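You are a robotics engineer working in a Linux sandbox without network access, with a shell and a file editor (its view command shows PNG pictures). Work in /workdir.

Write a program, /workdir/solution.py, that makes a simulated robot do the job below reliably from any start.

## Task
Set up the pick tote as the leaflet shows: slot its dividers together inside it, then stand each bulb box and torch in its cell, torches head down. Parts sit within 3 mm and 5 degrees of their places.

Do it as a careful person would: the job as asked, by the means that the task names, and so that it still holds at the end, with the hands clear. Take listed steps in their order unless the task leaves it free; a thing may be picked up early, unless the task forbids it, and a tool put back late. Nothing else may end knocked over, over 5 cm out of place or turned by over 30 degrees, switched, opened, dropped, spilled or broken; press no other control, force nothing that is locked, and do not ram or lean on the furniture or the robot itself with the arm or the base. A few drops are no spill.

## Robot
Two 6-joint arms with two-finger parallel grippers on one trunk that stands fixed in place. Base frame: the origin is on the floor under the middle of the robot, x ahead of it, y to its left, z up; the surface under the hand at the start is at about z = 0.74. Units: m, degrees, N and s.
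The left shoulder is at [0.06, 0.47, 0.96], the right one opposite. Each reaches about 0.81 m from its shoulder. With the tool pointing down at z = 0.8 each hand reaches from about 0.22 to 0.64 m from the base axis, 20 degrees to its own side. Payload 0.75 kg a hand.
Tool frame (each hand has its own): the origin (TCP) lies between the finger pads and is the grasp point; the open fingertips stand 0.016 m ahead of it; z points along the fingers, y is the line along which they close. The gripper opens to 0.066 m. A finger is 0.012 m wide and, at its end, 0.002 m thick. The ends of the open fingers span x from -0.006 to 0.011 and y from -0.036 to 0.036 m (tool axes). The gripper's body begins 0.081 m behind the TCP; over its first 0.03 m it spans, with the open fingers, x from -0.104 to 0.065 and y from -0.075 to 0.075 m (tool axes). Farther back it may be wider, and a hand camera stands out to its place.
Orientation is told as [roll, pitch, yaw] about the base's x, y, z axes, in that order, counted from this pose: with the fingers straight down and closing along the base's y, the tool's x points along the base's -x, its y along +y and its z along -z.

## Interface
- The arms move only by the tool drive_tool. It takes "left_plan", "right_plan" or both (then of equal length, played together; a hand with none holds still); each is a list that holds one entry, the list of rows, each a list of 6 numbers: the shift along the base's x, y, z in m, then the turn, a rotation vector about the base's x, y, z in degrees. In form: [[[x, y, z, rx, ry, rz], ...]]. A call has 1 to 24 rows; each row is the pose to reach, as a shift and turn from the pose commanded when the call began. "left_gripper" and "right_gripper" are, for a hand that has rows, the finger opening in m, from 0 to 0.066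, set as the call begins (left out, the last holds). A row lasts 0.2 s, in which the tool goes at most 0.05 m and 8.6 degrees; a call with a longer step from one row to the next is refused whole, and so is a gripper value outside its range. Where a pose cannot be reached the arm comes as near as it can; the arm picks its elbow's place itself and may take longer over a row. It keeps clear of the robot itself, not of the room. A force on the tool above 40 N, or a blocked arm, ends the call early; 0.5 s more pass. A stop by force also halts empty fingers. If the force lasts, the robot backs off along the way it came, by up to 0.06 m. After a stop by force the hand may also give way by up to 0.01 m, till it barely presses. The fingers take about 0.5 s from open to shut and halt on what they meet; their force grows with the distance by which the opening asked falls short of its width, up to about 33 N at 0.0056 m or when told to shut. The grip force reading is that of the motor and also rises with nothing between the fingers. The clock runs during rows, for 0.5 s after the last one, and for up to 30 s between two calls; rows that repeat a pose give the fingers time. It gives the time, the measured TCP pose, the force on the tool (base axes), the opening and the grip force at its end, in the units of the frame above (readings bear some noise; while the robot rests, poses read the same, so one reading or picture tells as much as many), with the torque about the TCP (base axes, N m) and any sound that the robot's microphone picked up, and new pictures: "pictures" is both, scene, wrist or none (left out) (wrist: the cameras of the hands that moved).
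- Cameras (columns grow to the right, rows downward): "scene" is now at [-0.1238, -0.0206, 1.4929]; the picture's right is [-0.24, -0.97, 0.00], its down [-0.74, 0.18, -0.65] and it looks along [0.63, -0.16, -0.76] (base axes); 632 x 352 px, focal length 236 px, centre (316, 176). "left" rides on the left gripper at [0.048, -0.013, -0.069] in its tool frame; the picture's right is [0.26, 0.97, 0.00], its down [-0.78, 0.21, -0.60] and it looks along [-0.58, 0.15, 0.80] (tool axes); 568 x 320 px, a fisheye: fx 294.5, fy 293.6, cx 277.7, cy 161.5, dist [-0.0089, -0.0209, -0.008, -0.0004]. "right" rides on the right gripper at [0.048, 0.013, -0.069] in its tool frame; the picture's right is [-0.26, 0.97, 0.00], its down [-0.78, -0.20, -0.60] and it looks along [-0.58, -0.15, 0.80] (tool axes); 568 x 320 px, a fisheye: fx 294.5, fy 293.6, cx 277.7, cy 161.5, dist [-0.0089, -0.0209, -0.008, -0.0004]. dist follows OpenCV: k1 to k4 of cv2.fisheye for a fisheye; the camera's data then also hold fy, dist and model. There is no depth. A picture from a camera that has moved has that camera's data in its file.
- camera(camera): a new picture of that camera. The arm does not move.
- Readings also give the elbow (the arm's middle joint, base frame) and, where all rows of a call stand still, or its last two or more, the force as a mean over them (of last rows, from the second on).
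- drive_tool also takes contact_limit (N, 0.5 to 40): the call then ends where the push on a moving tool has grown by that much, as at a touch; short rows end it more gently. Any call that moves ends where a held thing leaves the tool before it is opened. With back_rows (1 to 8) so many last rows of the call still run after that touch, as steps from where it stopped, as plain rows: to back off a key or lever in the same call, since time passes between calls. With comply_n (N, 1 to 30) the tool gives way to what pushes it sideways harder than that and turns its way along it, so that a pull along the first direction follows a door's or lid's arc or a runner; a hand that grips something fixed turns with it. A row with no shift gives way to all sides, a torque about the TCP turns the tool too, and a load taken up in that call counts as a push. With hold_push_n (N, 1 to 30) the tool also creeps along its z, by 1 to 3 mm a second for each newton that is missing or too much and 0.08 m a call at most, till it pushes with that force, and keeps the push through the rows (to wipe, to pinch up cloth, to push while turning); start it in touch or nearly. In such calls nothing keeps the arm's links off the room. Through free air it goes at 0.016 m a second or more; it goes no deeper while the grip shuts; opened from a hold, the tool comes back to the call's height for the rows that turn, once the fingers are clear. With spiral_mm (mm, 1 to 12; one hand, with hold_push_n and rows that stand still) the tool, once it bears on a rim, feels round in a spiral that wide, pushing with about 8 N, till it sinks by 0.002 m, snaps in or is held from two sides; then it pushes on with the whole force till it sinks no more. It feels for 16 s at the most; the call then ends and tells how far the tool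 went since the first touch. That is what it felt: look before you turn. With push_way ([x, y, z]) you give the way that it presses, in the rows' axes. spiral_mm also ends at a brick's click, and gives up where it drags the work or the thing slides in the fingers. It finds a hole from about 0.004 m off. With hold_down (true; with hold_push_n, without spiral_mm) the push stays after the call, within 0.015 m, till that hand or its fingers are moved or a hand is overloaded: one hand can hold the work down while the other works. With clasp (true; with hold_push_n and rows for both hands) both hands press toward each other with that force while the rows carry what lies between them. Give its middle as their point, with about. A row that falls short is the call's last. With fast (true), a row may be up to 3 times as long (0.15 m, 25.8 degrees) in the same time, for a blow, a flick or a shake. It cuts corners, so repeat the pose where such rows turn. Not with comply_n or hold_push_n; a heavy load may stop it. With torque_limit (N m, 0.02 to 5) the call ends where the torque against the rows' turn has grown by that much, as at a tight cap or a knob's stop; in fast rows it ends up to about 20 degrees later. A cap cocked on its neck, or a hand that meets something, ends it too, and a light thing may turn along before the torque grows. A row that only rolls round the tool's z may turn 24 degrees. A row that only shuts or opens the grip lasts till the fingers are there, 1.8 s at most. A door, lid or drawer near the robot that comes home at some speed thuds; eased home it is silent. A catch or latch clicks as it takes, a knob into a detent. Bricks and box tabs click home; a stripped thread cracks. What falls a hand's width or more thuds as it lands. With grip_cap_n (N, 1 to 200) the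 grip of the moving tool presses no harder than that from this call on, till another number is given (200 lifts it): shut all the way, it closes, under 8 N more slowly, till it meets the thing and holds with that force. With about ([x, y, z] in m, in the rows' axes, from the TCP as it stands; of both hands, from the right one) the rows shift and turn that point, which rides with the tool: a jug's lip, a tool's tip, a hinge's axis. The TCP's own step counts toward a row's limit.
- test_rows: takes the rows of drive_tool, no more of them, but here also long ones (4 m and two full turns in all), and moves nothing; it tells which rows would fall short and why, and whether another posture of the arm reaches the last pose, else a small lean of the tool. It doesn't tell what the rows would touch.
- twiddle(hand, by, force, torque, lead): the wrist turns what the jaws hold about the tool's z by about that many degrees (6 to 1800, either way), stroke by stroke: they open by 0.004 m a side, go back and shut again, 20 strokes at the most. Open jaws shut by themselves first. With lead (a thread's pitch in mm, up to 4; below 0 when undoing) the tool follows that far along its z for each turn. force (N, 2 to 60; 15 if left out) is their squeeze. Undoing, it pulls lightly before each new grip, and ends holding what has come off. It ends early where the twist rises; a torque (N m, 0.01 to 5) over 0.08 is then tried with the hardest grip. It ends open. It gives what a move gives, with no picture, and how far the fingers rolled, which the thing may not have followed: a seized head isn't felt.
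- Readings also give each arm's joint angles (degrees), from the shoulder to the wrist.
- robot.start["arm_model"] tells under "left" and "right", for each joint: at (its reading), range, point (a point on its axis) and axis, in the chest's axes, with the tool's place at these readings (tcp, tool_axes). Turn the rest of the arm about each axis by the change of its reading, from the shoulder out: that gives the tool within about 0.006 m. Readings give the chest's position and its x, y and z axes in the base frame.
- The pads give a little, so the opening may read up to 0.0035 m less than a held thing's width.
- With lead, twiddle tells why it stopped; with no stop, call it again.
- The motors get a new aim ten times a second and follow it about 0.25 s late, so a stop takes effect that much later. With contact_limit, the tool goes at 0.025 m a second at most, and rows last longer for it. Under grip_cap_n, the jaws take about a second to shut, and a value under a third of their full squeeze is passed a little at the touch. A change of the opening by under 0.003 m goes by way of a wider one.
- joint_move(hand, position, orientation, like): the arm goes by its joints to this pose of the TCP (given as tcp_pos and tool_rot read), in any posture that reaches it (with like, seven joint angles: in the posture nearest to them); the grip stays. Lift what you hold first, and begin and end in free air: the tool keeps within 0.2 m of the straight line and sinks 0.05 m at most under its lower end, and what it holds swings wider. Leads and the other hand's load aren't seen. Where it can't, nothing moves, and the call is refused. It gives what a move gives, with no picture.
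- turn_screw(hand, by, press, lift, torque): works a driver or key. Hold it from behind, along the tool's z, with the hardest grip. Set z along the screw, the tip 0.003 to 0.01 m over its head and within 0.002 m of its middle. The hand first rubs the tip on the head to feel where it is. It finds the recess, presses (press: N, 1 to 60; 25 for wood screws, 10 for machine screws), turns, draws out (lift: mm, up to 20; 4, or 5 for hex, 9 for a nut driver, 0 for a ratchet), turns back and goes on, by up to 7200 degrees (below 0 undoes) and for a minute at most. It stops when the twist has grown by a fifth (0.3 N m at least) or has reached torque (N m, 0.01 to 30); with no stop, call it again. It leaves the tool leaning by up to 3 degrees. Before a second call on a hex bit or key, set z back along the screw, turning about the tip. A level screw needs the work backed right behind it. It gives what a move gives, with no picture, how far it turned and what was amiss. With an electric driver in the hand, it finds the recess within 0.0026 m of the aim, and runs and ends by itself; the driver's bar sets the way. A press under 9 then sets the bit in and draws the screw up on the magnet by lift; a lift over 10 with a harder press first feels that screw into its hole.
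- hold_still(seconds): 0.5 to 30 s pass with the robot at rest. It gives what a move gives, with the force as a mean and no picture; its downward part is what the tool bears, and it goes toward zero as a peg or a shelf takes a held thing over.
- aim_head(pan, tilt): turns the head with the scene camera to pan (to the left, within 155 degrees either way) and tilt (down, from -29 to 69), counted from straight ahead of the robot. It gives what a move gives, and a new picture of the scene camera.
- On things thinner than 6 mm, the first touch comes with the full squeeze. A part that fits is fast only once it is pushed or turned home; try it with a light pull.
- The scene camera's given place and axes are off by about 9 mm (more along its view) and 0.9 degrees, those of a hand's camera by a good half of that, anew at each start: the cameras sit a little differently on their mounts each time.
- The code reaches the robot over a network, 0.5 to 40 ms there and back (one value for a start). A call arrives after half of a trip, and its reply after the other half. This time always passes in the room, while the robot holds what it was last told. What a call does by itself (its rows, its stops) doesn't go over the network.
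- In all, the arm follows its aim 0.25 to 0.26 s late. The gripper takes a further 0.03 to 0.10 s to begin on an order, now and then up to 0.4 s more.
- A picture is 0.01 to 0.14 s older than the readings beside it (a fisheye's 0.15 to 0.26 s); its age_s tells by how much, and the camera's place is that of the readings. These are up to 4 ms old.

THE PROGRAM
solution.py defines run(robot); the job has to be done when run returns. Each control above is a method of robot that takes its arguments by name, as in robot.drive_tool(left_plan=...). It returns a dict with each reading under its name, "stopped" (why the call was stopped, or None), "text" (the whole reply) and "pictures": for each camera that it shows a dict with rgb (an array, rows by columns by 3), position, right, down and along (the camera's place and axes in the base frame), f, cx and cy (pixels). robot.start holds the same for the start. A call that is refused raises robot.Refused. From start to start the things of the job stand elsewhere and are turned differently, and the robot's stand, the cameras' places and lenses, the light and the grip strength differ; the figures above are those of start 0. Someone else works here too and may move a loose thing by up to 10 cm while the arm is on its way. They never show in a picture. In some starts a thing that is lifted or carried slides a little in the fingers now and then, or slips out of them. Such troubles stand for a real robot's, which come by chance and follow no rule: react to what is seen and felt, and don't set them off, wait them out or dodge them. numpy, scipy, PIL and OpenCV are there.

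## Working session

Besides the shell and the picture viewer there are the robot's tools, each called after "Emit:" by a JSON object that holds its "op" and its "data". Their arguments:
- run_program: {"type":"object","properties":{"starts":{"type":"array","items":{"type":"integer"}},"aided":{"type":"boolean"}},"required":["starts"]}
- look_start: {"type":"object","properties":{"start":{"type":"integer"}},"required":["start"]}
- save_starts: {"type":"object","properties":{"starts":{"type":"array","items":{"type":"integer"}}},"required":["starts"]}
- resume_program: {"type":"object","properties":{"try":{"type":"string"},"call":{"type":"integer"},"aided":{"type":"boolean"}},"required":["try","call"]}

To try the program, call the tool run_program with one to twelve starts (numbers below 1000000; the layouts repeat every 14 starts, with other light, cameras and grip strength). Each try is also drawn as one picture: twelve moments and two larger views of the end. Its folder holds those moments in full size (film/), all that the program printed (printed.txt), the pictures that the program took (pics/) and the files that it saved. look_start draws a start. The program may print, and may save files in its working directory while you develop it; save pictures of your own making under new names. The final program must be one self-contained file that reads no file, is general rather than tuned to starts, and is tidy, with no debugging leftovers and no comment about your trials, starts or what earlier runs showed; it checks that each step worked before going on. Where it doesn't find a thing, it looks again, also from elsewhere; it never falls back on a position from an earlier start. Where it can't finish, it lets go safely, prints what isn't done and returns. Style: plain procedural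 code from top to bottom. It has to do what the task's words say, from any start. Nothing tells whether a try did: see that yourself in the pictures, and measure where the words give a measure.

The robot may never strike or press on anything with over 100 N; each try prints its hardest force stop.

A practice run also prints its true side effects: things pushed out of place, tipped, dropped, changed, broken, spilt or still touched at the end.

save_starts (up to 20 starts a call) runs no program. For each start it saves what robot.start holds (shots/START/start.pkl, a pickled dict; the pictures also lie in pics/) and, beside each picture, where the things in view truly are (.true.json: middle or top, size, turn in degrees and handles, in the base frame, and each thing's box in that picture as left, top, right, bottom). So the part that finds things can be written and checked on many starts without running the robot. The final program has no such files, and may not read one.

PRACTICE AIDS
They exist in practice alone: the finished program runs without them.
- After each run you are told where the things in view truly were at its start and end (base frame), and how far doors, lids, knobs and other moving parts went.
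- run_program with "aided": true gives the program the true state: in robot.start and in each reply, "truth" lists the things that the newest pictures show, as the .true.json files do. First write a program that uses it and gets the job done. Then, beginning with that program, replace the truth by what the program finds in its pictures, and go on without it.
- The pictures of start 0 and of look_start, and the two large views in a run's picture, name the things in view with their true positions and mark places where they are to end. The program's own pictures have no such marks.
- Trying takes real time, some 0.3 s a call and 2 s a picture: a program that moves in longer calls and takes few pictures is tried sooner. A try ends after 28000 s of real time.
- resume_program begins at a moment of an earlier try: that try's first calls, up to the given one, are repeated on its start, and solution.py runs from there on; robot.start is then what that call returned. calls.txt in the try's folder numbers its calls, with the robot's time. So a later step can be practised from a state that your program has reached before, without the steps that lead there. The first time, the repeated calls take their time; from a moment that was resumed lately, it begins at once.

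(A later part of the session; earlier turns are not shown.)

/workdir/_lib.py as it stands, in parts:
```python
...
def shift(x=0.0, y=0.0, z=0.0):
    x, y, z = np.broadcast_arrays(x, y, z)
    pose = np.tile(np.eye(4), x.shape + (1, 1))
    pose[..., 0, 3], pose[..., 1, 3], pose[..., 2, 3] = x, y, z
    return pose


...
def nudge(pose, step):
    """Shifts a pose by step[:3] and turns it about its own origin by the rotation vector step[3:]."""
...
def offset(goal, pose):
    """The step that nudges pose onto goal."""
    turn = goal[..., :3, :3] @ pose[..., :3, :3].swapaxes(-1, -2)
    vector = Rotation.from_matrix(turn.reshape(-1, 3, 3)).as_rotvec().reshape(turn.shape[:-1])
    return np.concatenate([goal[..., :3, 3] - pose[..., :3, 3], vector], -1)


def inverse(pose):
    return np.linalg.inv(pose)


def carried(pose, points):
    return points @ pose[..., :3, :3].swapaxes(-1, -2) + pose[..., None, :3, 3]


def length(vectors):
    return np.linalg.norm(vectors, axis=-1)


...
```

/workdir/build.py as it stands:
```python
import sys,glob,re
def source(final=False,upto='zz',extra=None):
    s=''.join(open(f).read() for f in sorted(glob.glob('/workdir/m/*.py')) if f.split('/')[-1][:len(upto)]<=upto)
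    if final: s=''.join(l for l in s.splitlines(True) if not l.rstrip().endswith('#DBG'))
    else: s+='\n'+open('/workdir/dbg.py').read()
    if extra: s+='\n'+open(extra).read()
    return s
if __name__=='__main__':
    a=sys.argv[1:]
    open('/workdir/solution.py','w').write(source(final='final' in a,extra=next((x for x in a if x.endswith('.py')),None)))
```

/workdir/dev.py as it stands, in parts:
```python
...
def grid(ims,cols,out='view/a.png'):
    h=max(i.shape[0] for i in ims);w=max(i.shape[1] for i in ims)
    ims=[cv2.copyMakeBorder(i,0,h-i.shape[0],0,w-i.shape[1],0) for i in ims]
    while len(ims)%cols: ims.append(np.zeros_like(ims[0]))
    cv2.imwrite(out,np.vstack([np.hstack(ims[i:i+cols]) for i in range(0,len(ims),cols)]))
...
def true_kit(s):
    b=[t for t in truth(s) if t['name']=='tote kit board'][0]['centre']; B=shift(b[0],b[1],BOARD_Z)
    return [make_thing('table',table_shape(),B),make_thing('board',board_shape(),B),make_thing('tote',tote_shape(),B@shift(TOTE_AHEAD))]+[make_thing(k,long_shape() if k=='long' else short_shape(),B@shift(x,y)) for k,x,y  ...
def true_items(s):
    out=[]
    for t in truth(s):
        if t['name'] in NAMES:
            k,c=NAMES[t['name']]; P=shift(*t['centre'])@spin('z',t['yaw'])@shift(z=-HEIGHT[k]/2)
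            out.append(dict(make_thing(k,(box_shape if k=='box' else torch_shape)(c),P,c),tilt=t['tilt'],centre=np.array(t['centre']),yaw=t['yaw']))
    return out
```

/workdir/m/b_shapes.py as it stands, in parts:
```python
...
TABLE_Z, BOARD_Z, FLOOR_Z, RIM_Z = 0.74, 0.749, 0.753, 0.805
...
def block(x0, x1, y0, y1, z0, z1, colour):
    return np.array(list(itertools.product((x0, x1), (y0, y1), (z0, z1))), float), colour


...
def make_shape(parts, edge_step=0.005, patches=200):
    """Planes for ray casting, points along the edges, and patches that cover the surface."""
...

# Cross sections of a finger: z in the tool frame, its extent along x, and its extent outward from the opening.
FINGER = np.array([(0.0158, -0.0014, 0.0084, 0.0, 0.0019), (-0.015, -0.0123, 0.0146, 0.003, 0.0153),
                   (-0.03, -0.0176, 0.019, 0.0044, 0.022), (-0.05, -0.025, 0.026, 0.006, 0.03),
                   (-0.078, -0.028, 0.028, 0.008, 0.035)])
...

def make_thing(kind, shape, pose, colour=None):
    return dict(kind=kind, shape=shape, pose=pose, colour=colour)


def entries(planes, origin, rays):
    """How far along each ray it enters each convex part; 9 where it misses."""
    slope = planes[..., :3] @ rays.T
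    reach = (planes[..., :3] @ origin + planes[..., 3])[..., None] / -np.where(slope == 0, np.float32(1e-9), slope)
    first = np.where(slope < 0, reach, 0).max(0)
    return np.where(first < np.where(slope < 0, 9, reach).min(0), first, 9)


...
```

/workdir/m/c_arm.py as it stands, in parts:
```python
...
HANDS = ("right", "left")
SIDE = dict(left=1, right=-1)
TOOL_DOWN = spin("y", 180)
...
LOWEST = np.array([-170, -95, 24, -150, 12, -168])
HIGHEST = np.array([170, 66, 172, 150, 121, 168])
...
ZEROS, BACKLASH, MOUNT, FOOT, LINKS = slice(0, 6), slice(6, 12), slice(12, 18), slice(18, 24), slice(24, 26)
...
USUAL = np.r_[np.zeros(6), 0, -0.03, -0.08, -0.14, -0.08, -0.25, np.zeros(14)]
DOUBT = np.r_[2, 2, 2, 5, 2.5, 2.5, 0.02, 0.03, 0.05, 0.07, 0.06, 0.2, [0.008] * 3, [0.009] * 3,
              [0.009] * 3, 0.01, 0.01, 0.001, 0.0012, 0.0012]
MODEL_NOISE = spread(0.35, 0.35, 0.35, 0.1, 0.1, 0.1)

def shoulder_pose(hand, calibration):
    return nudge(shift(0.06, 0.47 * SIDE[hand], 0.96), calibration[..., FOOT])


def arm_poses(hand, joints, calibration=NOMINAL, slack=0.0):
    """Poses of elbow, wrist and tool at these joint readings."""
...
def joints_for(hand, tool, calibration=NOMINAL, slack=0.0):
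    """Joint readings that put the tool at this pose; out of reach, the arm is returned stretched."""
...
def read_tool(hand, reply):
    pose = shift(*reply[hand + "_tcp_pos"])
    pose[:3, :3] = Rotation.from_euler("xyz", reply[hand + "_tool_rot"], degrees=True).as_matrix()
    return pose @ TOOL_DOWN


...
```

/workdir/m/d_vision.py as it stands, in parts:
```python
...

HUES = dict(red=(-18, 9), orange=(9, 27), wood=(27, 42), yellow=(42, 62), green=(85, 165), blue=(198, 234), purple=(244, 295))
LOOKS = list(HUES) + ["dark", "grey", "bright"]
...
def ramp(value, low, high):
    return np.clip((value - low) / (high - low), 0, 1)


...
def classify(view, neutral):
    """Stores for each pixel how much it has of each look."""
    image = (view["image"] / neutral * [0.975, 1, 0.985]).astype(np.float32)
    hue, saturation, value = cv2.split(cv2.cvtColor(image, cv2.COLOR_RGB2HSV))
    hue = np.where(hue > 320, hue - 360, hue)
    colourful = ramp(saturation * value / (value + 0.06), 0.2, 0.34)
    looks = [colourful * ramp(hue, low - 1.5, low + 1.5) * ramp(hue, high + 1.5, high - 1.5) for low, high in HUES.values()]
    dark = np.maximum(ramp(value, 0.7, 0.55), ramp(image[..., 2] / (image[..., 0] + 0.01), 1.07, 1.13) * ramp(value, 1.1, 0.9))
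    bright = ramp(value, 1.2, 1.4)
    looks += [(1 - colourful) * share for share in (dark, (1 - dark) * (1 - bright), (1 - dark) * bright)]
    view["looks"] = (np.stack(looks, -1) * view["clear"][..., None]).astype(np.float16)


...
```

View /workdir/view/a.png

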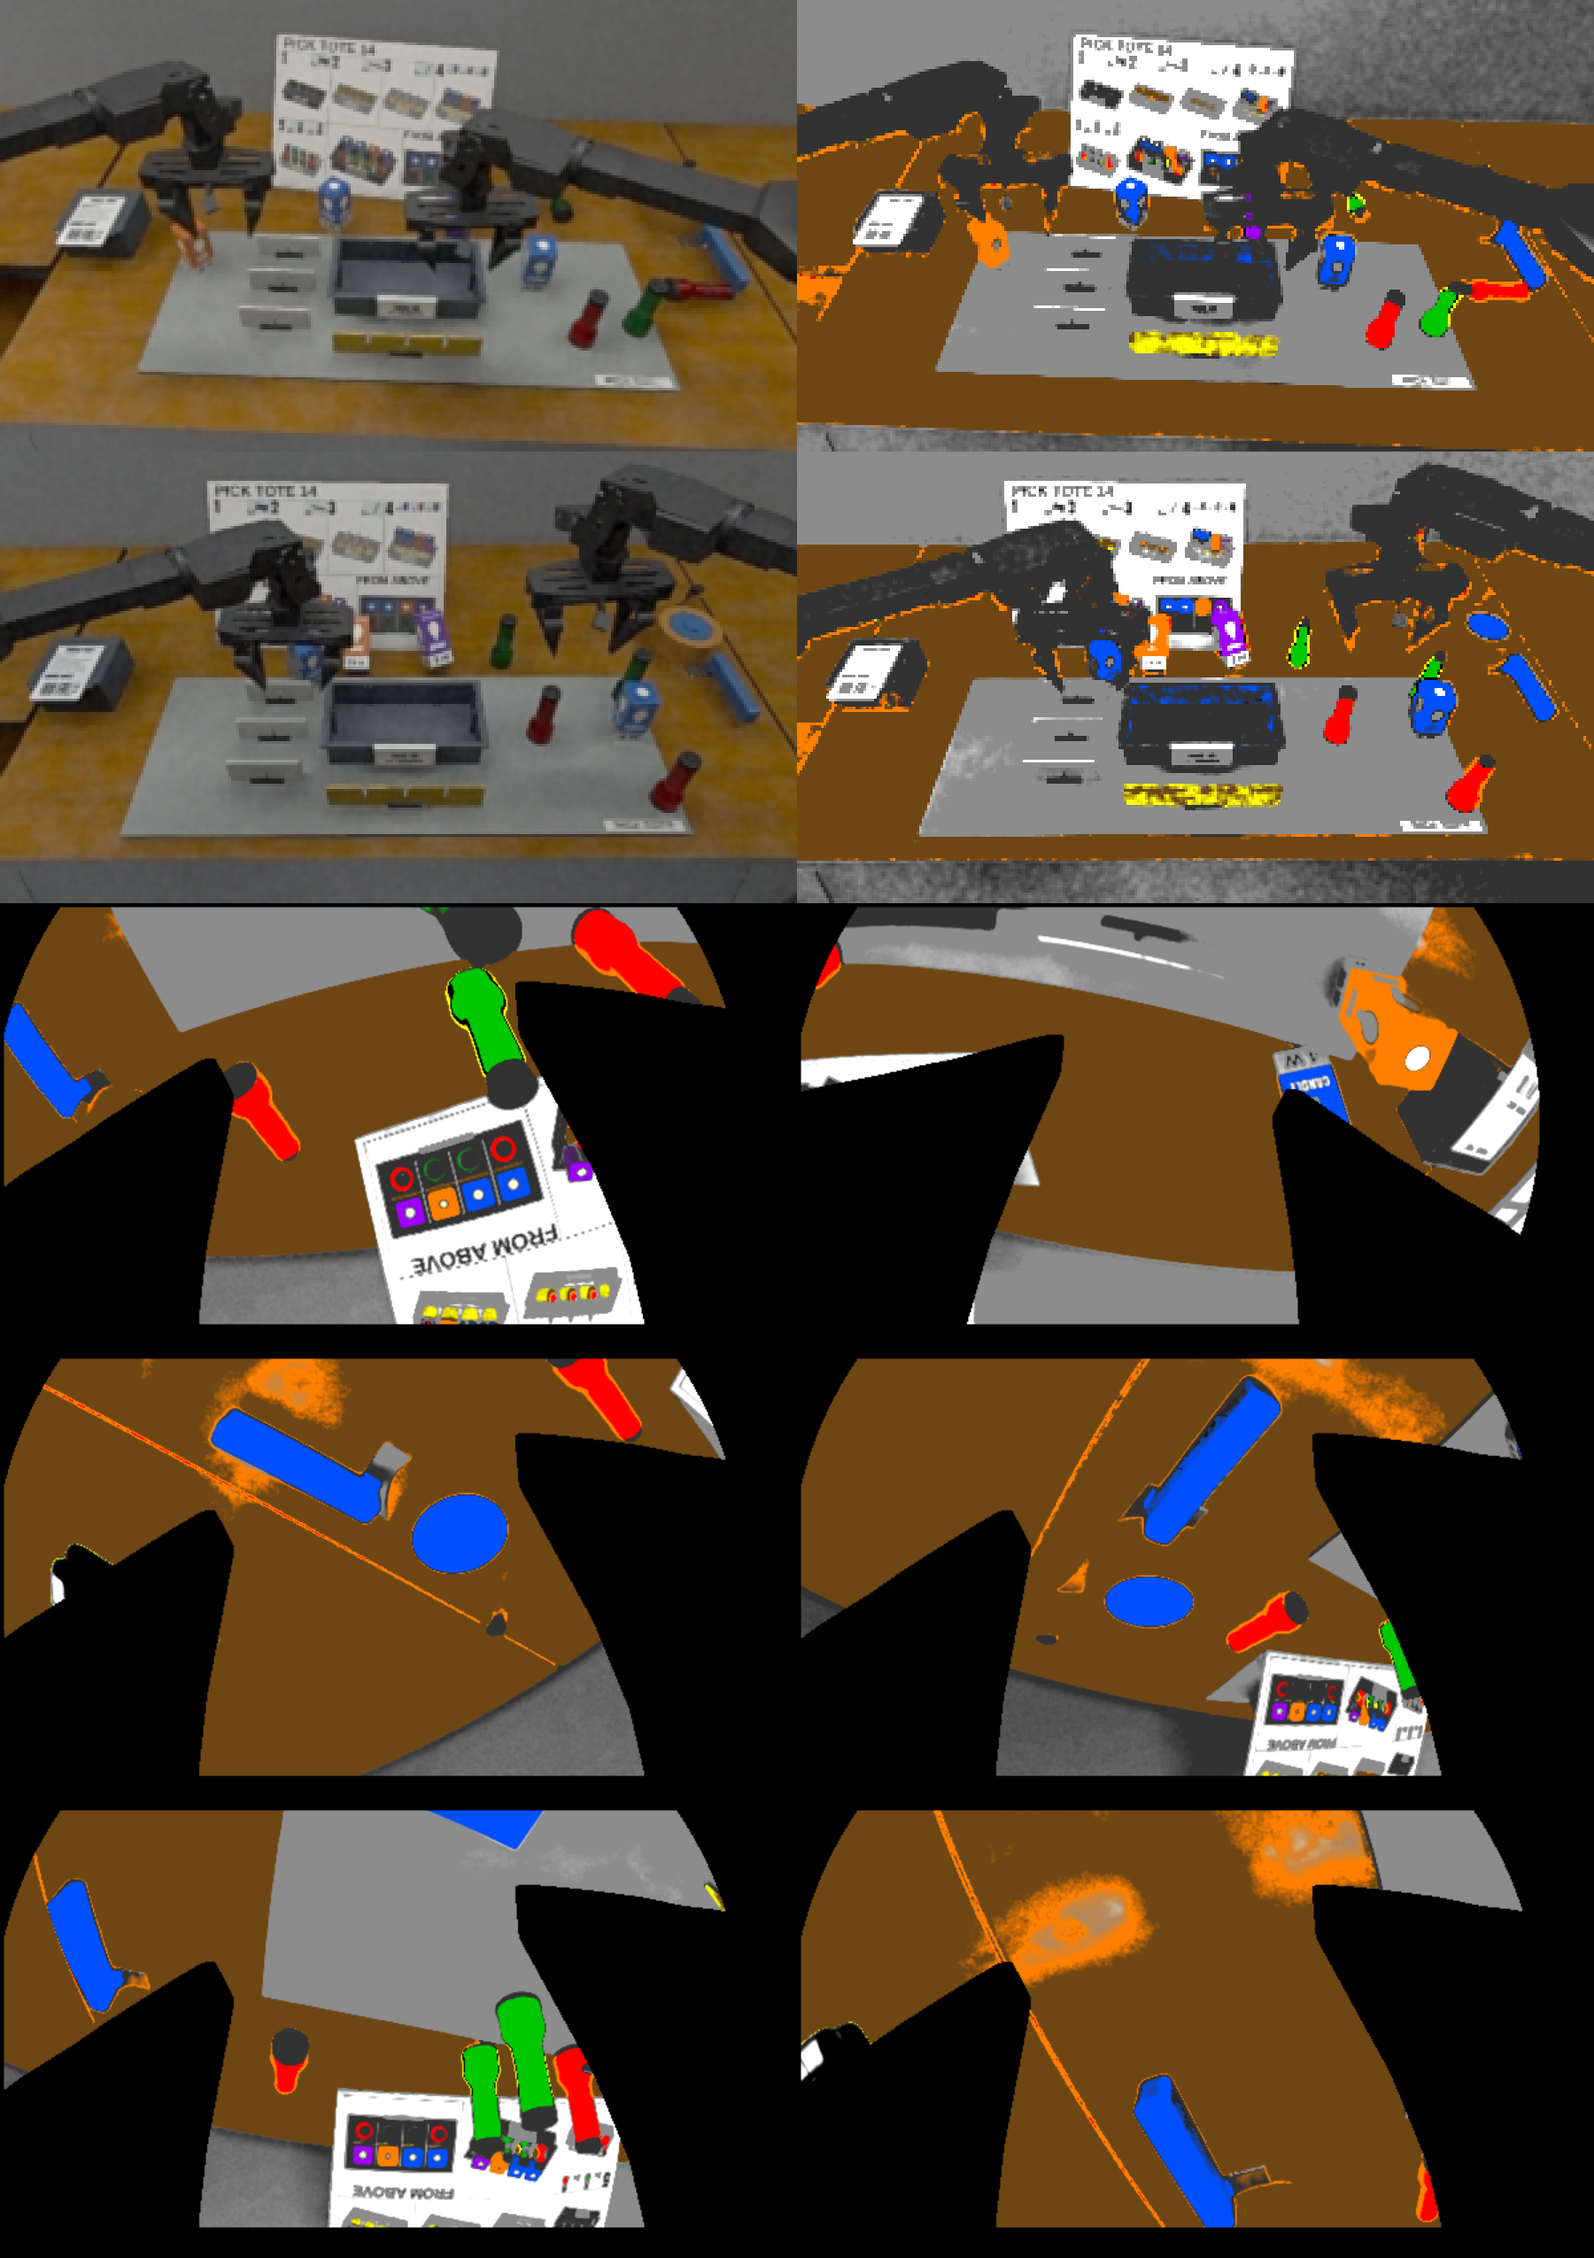

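```bash
cd /workdir && python3 - <<'E'
s=open('m/d_vision.py').read()
s=s.replace('''HUES = dict(red=(-18, 9), orange=(9, 27), wood=(27, 42), yellow=(42, 62), green=(85, 165), blue=(198, 234), purple=(244, 295))''',
'''HUES = dict(red=(-22, 7), orange=(9, 25), wood=(25, 38.5), yellow=(38.5, 58), green=(85, 165), blue=(196, 236), purple=(244, 300))''')
s=s.replace('''    hue = np.where(hue > 320, hue - 360, hue)
    colourful = ramp(saturation * value / (value + 0.06), 0.2, 0.34)''','''    hue = np.where(hue > 320, hue - 360, hue) - 12 * (saturation - 0.6)
    colourful = ramp(saturation * value / (value + 0.06), 0.24, 0.37)''')
open('m/d_vision.py','w').write(s)
s=open('m/c_arm.py').read()
s=s.replace("[0.009] * 3, 0.01, 0.01, 0.001, 0.0012, 0.0012]","0.016, 0.016, 0.006, 0.01, 0.01, 0.001, 0.0012, 0.0012]")
open('m/c_arm.py','w').write(s)
s=open('m/b_shapes.py').read()
s=s.replace('''# Cross sections''','''def feeder_shape():
    return make_shape([block(-0.06, 0.06, -0.06, 0.06, 0, 0.073, "black"), block(-0.075, 0.04, -0.038, 0.038, 0.073, 0.076, "white")])


# Cross sections''')
s=s.replace('''def make_thing(kind, shape, pose, colour=None):
    return dict(kind=kind, shape=shape, pose=pose, colour=colour)
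''','''def make_thing(kind, shape, pose, colour=None):
    return dict(kind=kind, shape=shape, pose=pose, colour=colour, placed=False)


def without(things, *left_out):
    return [thing for thing in things if not any(thing is other for other in left_out)]


def of_kind(things, *kinds):
    return [thing for thing in things if thing["kind"] in kinds]
''')
open('m/b_shapes.py','w').write(s)
E
cat > m/e_room.py <<'E'


# ---------------------------------------------------------------- room for the arms

CELL, GRID = 0.0015, (700, 1300)
GRID_CORNER = np.array([0.0, -0.975])
PAD = np.array([0.0035, 0.0, 0.009])
HAND_BLOCKS = [(-0.03, 0.03, -0.076, 0.076, -0.1, -0.075), (-0.106, -0.055, -0.024, 0.024, -0.135, -0.085),
               (0.037, 0.066, -0.028, 0.028, -0.09, -0.06), (-0.033, 0.033, -0.03, 0.03, -0.225, -0.1)]


def height_map(things):
    """The top of everything on the table, on a grid."""
    heights = np.full(GRID, TABLE_Z, np.float32)
    for thing in things:
        if thing["kind"] == "table":
            continue
        for corners, planes in zip(thing["shape"]["parts"], thing["shape"]["planes"].swapaxes(0, 1)):
            corners, planes = carried(thing["pose"], corners), planes @ inverse(thing["pose"])
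            cells = np.clip(((corners[:, :2] - GRID_CORNER) / CELL).round().astype(np.int32), 0, np.array(GRID) - 1)
            low, high = cells.min(0), cells.max(0) + 1
            inside = np.zeros(high - low, np.uint8)
            cv2.fillConvexPoly(inside, cv2.convexHull((cells - low)[:, ::-1].copy()), 1)
            x, y = np.mgrid[low[0]:high[0], low[1]:high[1]] * CELL + GRID_CORNER[:, None, None]
            top = np.full(x.shape, corners[:, 2].max())
            for a, b, c, d in planes[planes[:, 2] > 0.2]:
                top = np.minimum(top, -(a * x + b * y + d) / c)
            window = heights[low[0]:high[0], low[1]:high[1]]
            window[:] = np.maximum(window, top * inside)
    return {0: heights}


def depth_under(room, points, margin):
    """How far points lie under the tops of things that have been grown by a margin in mm."""
    if margin not in room:
        size = 2 * round(margin / 1000 / CELL) + 1
        kernel = cv2.getStructuringElement(cv2.MORPH_ELLIPSE if size < 12 else cv2.MORPH_RECT, (size, size))
        room[margin] = cv2.dilate(room[0], kernel) + margin / 1000
    cells = ((points[..., :2] - GRID_CORNER.astype(np.float32)) / np.float32(CELL) + 0.5).astype(np.int32)
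    return room[margin][np.clip(cells[..., 0], 0, GRID[0] - 1), np.clip(cells[..., 1], 0, GRID[1] - 1)] - points[..., 2]


def finger_points(opening):
    levels = np.r_[np.linspace(0.0158, -0.03, 11), -0.04, -0.05, -0.064]
    x0, x1, t0, t1 = (np.interp(-levels, -FINGER[:, 0], FINGER[:, k]) for k in range(1, 5))
    return np.vstack([np.c_[x, side * (opening / 2 + t), levels] for side in (-1, 1) for x in (x0, x1) for t in (t0, t1)])


def hand_points():
    points = []
    for extent in HAND_BLOCKS:
        axes = [np.linspace(a, b, int((b - a) / 0.024) + 2) for a, b in zip(extent[::2], extent[1::2])]
        points += [p for p in itertools.product(*axes) if any(c in (axis[0], axis[-1]) for c, axis in zip(p, axes))]
    return np.array(points)


HAND_POINTS = hand_points()


def touches(room, poses, points, margin):
    return (depth_under(room, carried(poses.astype(np.float32), points.astype(np.float32)), margin) > 0).any(-1)


def arm_touches(room, arm, joints):
    elbow, wrist, _ = arm_poses(arm["hand"], joints, arm["calibration"])
    line = np.linspace(elbow[..., :3, 3], wrist[..., :3, 3], 6, axis=-2)
    return (depth_under(room, line, 48) > 0).any(-1)


def path_is_free(room, arm, path):
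    """Whether the arm, and what it holds, passes well clear of everything."""
    tools = arm_poses(arm["hand"], path, arm["calibration"])[2]
    points = np.vstack([HAND_POINTS, finger_points(arm["opening"])[::3]])
    if arm["load"] is not None:
        points = np.vstack([points, carried(arm["in_hand"], arm["load"]["shape"]["points"][::2])])
    return not (touches(room, tools, points, arm["margin"]).any() or arm_touches(room, arm, path).any())
E
cat > m/f_motion.py <<'E'


# ---------------------------------------------------------------- moving the arms

WIDE_OPEN = 0.066
FRICTION = np.array([0.33, 0.75, 0.4, 0.15, 0.15, 0.3])


def make_arm(robot, hand):
    """aim is what the motors were told; the joints come to rest at aim + sag + trim - friction * way."""
    arm = dict(robot=robot, hand=hand, calibration=USUAL.copy(), doubt=np.diag(DOUBT ** 2), sights=[], mounts=[],
               fix=np.eye(4), slack=np.zeros(6), aim=None, aim_known=False, margin=40, load=None, in_hand=None,
               servo=np.c_[np.zeros(6), FRICTION], servo_doubt=np.tile(np.diag([0.15, 0.12]) ** 2, (6, 1, 1)))
    take_reply(arm, robot.start)
    return arm


def take_reply(arm, reply):
    arm["reply"] = reply
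    arm["joints"] = joints_for(arm["hand"], read_tool(arm["hand"], reply))
    arm["opening"] = reply[arm["hand"] + "_grip_width"]
    if arm["load"] is not None:
        arm["load"]["pose"] = tool_pose(arm) @ arm["in_hand"]


def tool_pose(arm):
    return arm["fix"] @ arm_poses(arm["hand"], arm["joints"], arm["calibration"], arm["slack"])[2]


def joints_to(arm, tool, slack=0.0):
    return joints_for(arm["hand"], inverse(arm["fix"]) @ tool, arm["calibration"], slack)


def sag(joints):
    """Degrees by which the soft joints give way under the arm's weight."""
    _, upper, elbow, roll, pitch, _ = np.radians(np.moveaxis(joints, -1, 0))
    sin, cos = np.sin(upper + elbow), np.cos(upper + elbow)
    at_elbow = 3.3 * sin + 0.59 * (sin * np.cos(pitch) + cos * np.sin(pitch) * np.cos(roll))
    return np.stack([0 * sin, 0.16 * (at_elbow + 5.79 * np.sin(upper + 0.196)), 0.2 * at_elbow,
                     -0.62 * sin * np.sin(pitch) * np.sin(roll),
                     0.59 * (cos * np.sin(pitch) + sin * np.cos(pitch) * np.cos(roll)), 0 * sin], -1)


def lag(arm, joints, way):
    """Reading less aim, once the joints have come to rest after moving this way."""
    return sag(joints) + arm["servo"][:, 0] - arm["servo"][:, 1] * way


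def learn_lag(arm, way):
    for j in np.nonzero(np.abs(way) > 0.99)[0]:
        terms, doubt = np.array([1, -way[j]]), arm["servo_doubt"][j] + np.diag([0.05, 0.02]) ** 2
        surprise = (arm["joints"] - arm["aim"] - lag(arm, arm["joints"], way))[j]
        gain = doubt @ terms / (terms @ doubt @ terms + 0.17 ** 2)
        arm["servo"][j] += gain * np.clip(surprise, -0.6, 0.6)
        arm["servo_doubt"][j] = doubt - np.outer(gain, terms @ doubt)


def step_sizes(hand, path):
    """Each step of a path of joints, as a share of the longest that a row may be."""
    tools = arm_poses(hand, path)[2]
    steps = offset(tools[1:], tools[:-1])
    return np.maximum(length(steps[:, :3]) / 0.05, np.degrees(length(steps[:, 3:])) / 8.6)


def refined(path, pieces):
    return np.vstack([np.linspace(a, b, n + 1)[1:] for a, b, n in zip(path, path[1:], pieces)])


def timed(hand, corners, speed):
    """Rows along a path of joints that set off and arrive gently; speed is a share of the top speed."""
    path = np.vstack([corners[:1], refined(corners, np.abs(np.diff(corners, axis=0)).max(1).astype(int) // 3 + 1)])
    covered = np.r_[0, np.cumsum(step_sizes(hand, path) + 1e-6)] / speed
    full = int(np.ceil(max(covered[-1] - 1.4, 0)))
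    shares = np.cumsum([0.5] + [1] * full + [0.55, 0.25, 0.1] if covered[-1] > 0.7 else [0.75, 0.25])
    return np.stack([np.interp(shares / shares[-1] * covered[-1], covered, column) for column in path.T], 1)


def send(arm, aims, **options):
    """Plays motor aims as rows. Returns why the robot stopped early, or None."""
    hand = arm["hand"]
    aims = np.vstack([arm["aim"], aims])
    aims = refined(aims, (step_sizes(hand, aims) / 0.93).astype(int) + 1)
    calls = np.array_split(aims, (len(aims) + 23) // 24)
    for rows in calls:
        steps = offset(arm_poses(hand, rows)[2], arm_poses(hand, arm["aim"])[2])
        steps[:, 3:] = np.degrees(steps[:, 3:])
        extra = options if rows is calls[-1] else {key: options[key] for key in options if key != "pictures"}
        take_reply(arm, arm["robot"].drive_tool(**{hand + "_plan": [steps.tolist()]}, **extra))
        arm["aim"] = rows[-1]
        if arm["reply"]["stopped"]:
            print("   STOP", hand, arm["reply"]["stopped"])  #DBG
            arm["aim"], arm["aim_known"] = arm["joints"] - lag(arm, arm["joints"], 0), False
            return arm["reply"]["stopped"]
    return None


def follow(arm, corners, speed=0.6, free=True, **options):
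    """Takes the joints through these corners, allowing for sag and friction. free says that nothing is touched."""
    path = timed(arm["hand"], np.vstack([arm["joints"], corners]), speed)
    trailing, slack, start, aims = arm["joints"], arm["slack"], arm["joints"], []
    for before, joints in zip([start, *path], path):
        trailing = np.clip(trailing, joints - 0.1, joints + 0.1)
        way = (joints - trailing) / 0.1
        slack = np.clip(slack + (joints - before) / 0.25, -1, 1)
        aims.append(joints - lag(arm, joints, way))
    stopped = send(arm, aims + aims[-1:] * ("pictures" in options), **options)
    brief = np.abs(path - start).max(0) < 1
    arm["slack"] = np.where(brief, np.clip(arm["slack"] + (arm["joints"] - start) / 0.25, -1, 1), slack)
    if free and not stopped and arm["aim_known"]:
        learn_lag(arm, way)
    take_reply(arm, arm["reply"])
    return stopped


def straight(arm, start, goal):
    """Joints along a straight line between two tool poses."""
    step = offset(goal, start)
    count = int(length(step[:3]) / 0.012 + length(step[3:]) / 0.08) + 1
    return np.clip(joints_to(arm, nudge(start, np.outer(np.arange(1, count + 1) / count, step))), LOWEST - 6, HIGHEST + 4)


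def glide(arm, goal, speed=0.3, **options):
    path = straight(arm, tool_pose(arm), goal)
    slack = np.clip(arm["slack"] + (path[-1] - arm["joints"]) / 0.25, -1, 1)
    return follow(arm, path - arm["calibration"][BACKLASH] * slack, speed, **options)


def settle(arm, goal, points, tolerance, tries=5):
    """Corrects the arm till these points, given in the tool frame, are where the goal has them."""
    for _ in range(tries):
        miss = length(carried(goal, points) - carried(tool_pose(arm), points)).max()
        print("      settle %.2f" % (miss * 1000), (joints_to(arm, goal, arm["slack"]) - arm["joints"]).round(2))  #DBG
        if miss < tolerance or glide(arm, goal, 0.15):
            break


def set_fingers(arm, opening, **options):
    return send(arm, [arm["aim"]] * 3, **{arm["hand"] + "_gripper": float(opening)}, **options)


def take_aim(arm, joints):
    """Goes by the joints to a pose in free air, which also makes the motors' aim known."""
    tool = arm_poses(arm["hand"], joints)[2]
    turn = Rotation.from_matrix((tool @ TOOL_DOWN)[:3, :3]).as_euler("xyz", degrees=True)
    signs = np.where([1, 0, 0, 1, 0, 1], -SIDE[arm["hand"]], 1)
    take_reply(arm, arm["robot"].joint_move(hand=arm["hand"], position=tool[:3, 3].tolist(), orientation=turn.tolist(),
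                                            like=np.insert(joints * signs, 2, 0).tolist()))
    arm["aim"], arm["aim_known"] = joints, not arm["reply"]["stopped"]


def way_up(room, arm, joints):
    """Joints that take the tool straight up from here till the hand and its load are clear of everything."""
    tool, path = arm["fix"] @ arm_poses(arm["hand"], joints, arm["calibration"])[2], [joints]
    for rise in np.arange(0.015, 0.3, 0.015):
        if path_is_free(room, arm, np.array(path[-1:])):
            return np.array(path + [np.clip(joints_to(arm, shift(z=rise + 0.01) @ tool), LOWEST, HIGHEST)])
        path.append(np.clip(joints_to(arm, shift(z=rise) @ tool), LOWEST, HIGHEST))
    return np.array(path)


def way_across(room, arm, start, goal):
    """Corners of a free path between two clear postures, by way of a higher one where the direct path is blocked."""
    middle = (start + goal) / 2
    higher = [middle + [0, -back, bend, 0, 0, 0] for back in (6, 12, 20, 30, 45) for bend in (0, back / 2, back)]
    detours = [[]] + [[via] for via in higher]
    detours += [[np.r_[start[0], via[1:3], start[3:]], np.r_[goal[0], via[1:3], goal[3:]]] for via in higher]
    for detour in detours + [[np.r_[end[0], PARKED[1:3], end[3:]] for end in (start, goal)]]:
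        corners = np.clip([start, *detour, goal], LOWEST - 6, HIGHEST + 4)
        if path_is_free(room, arm, refined(corners, [24] * len(corners))):
            break
    return corners


def travel(arm, things, goal, **options):
    """Up, across and down to the goal's joints."""
    room = height_map(without(things, arm["load"]))
    rising = way_up(room, arm, arm["joints"])
    if not arm["aim_known"]:
        follow(arm, rising)
        take_aim(arm, arm["joints"] - lag(arm, arm["joints"], 0))
        rising = rising[-1:]
    sinking = way_up(room, arm, goal)[::-1]
    corners = np.vstack([rising, way_across(room, arm, rising[-1], sinking[0]), sinking])
    arm["fix"] = np.eye(4)
    return follow(arm, corners, 0.75 if arm["load"] is None else 0.6, **options)


PARKED = np.array([0, -28, 108, 0, 85, 0])


def park(arm, things):
    if np.abs(arm["joints"] - PARKED).max() > 8:
        travel(arm, things, PARKED)
E
python3 - <<'E'
from dev import *
for h in HANDS: print([p[:3,3] for p in arm_poses(h,PARKED)])
print(len(HAND_POINTS),len(finger_points(.05)))
K=true_kit(0)+true_items(0); t=time.time(); r=height_map(K); print(time.time()-t)
for m in (2,5,12,48):
    t=time.time(); depth_under(r,np.zeros((1,3)),m); print(m,time.time()-t)
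E
```

```text
[array([-0.03, -0.47,  1.25]), array([ 0.27, -0.47,  1.3 ]), array([ 0.32, -0.47,  1.11])]
[array([-0.03,  0.47,  1.25]), array([0.27, 0.47, 1.3 ]), array([0.32, 0.47, 1.11])]
266 112
0.020036935806274414
2 0.007409572601318359
5 0.006198406219482422
12 0.00605320930480957
48 0.011425971984863281
```

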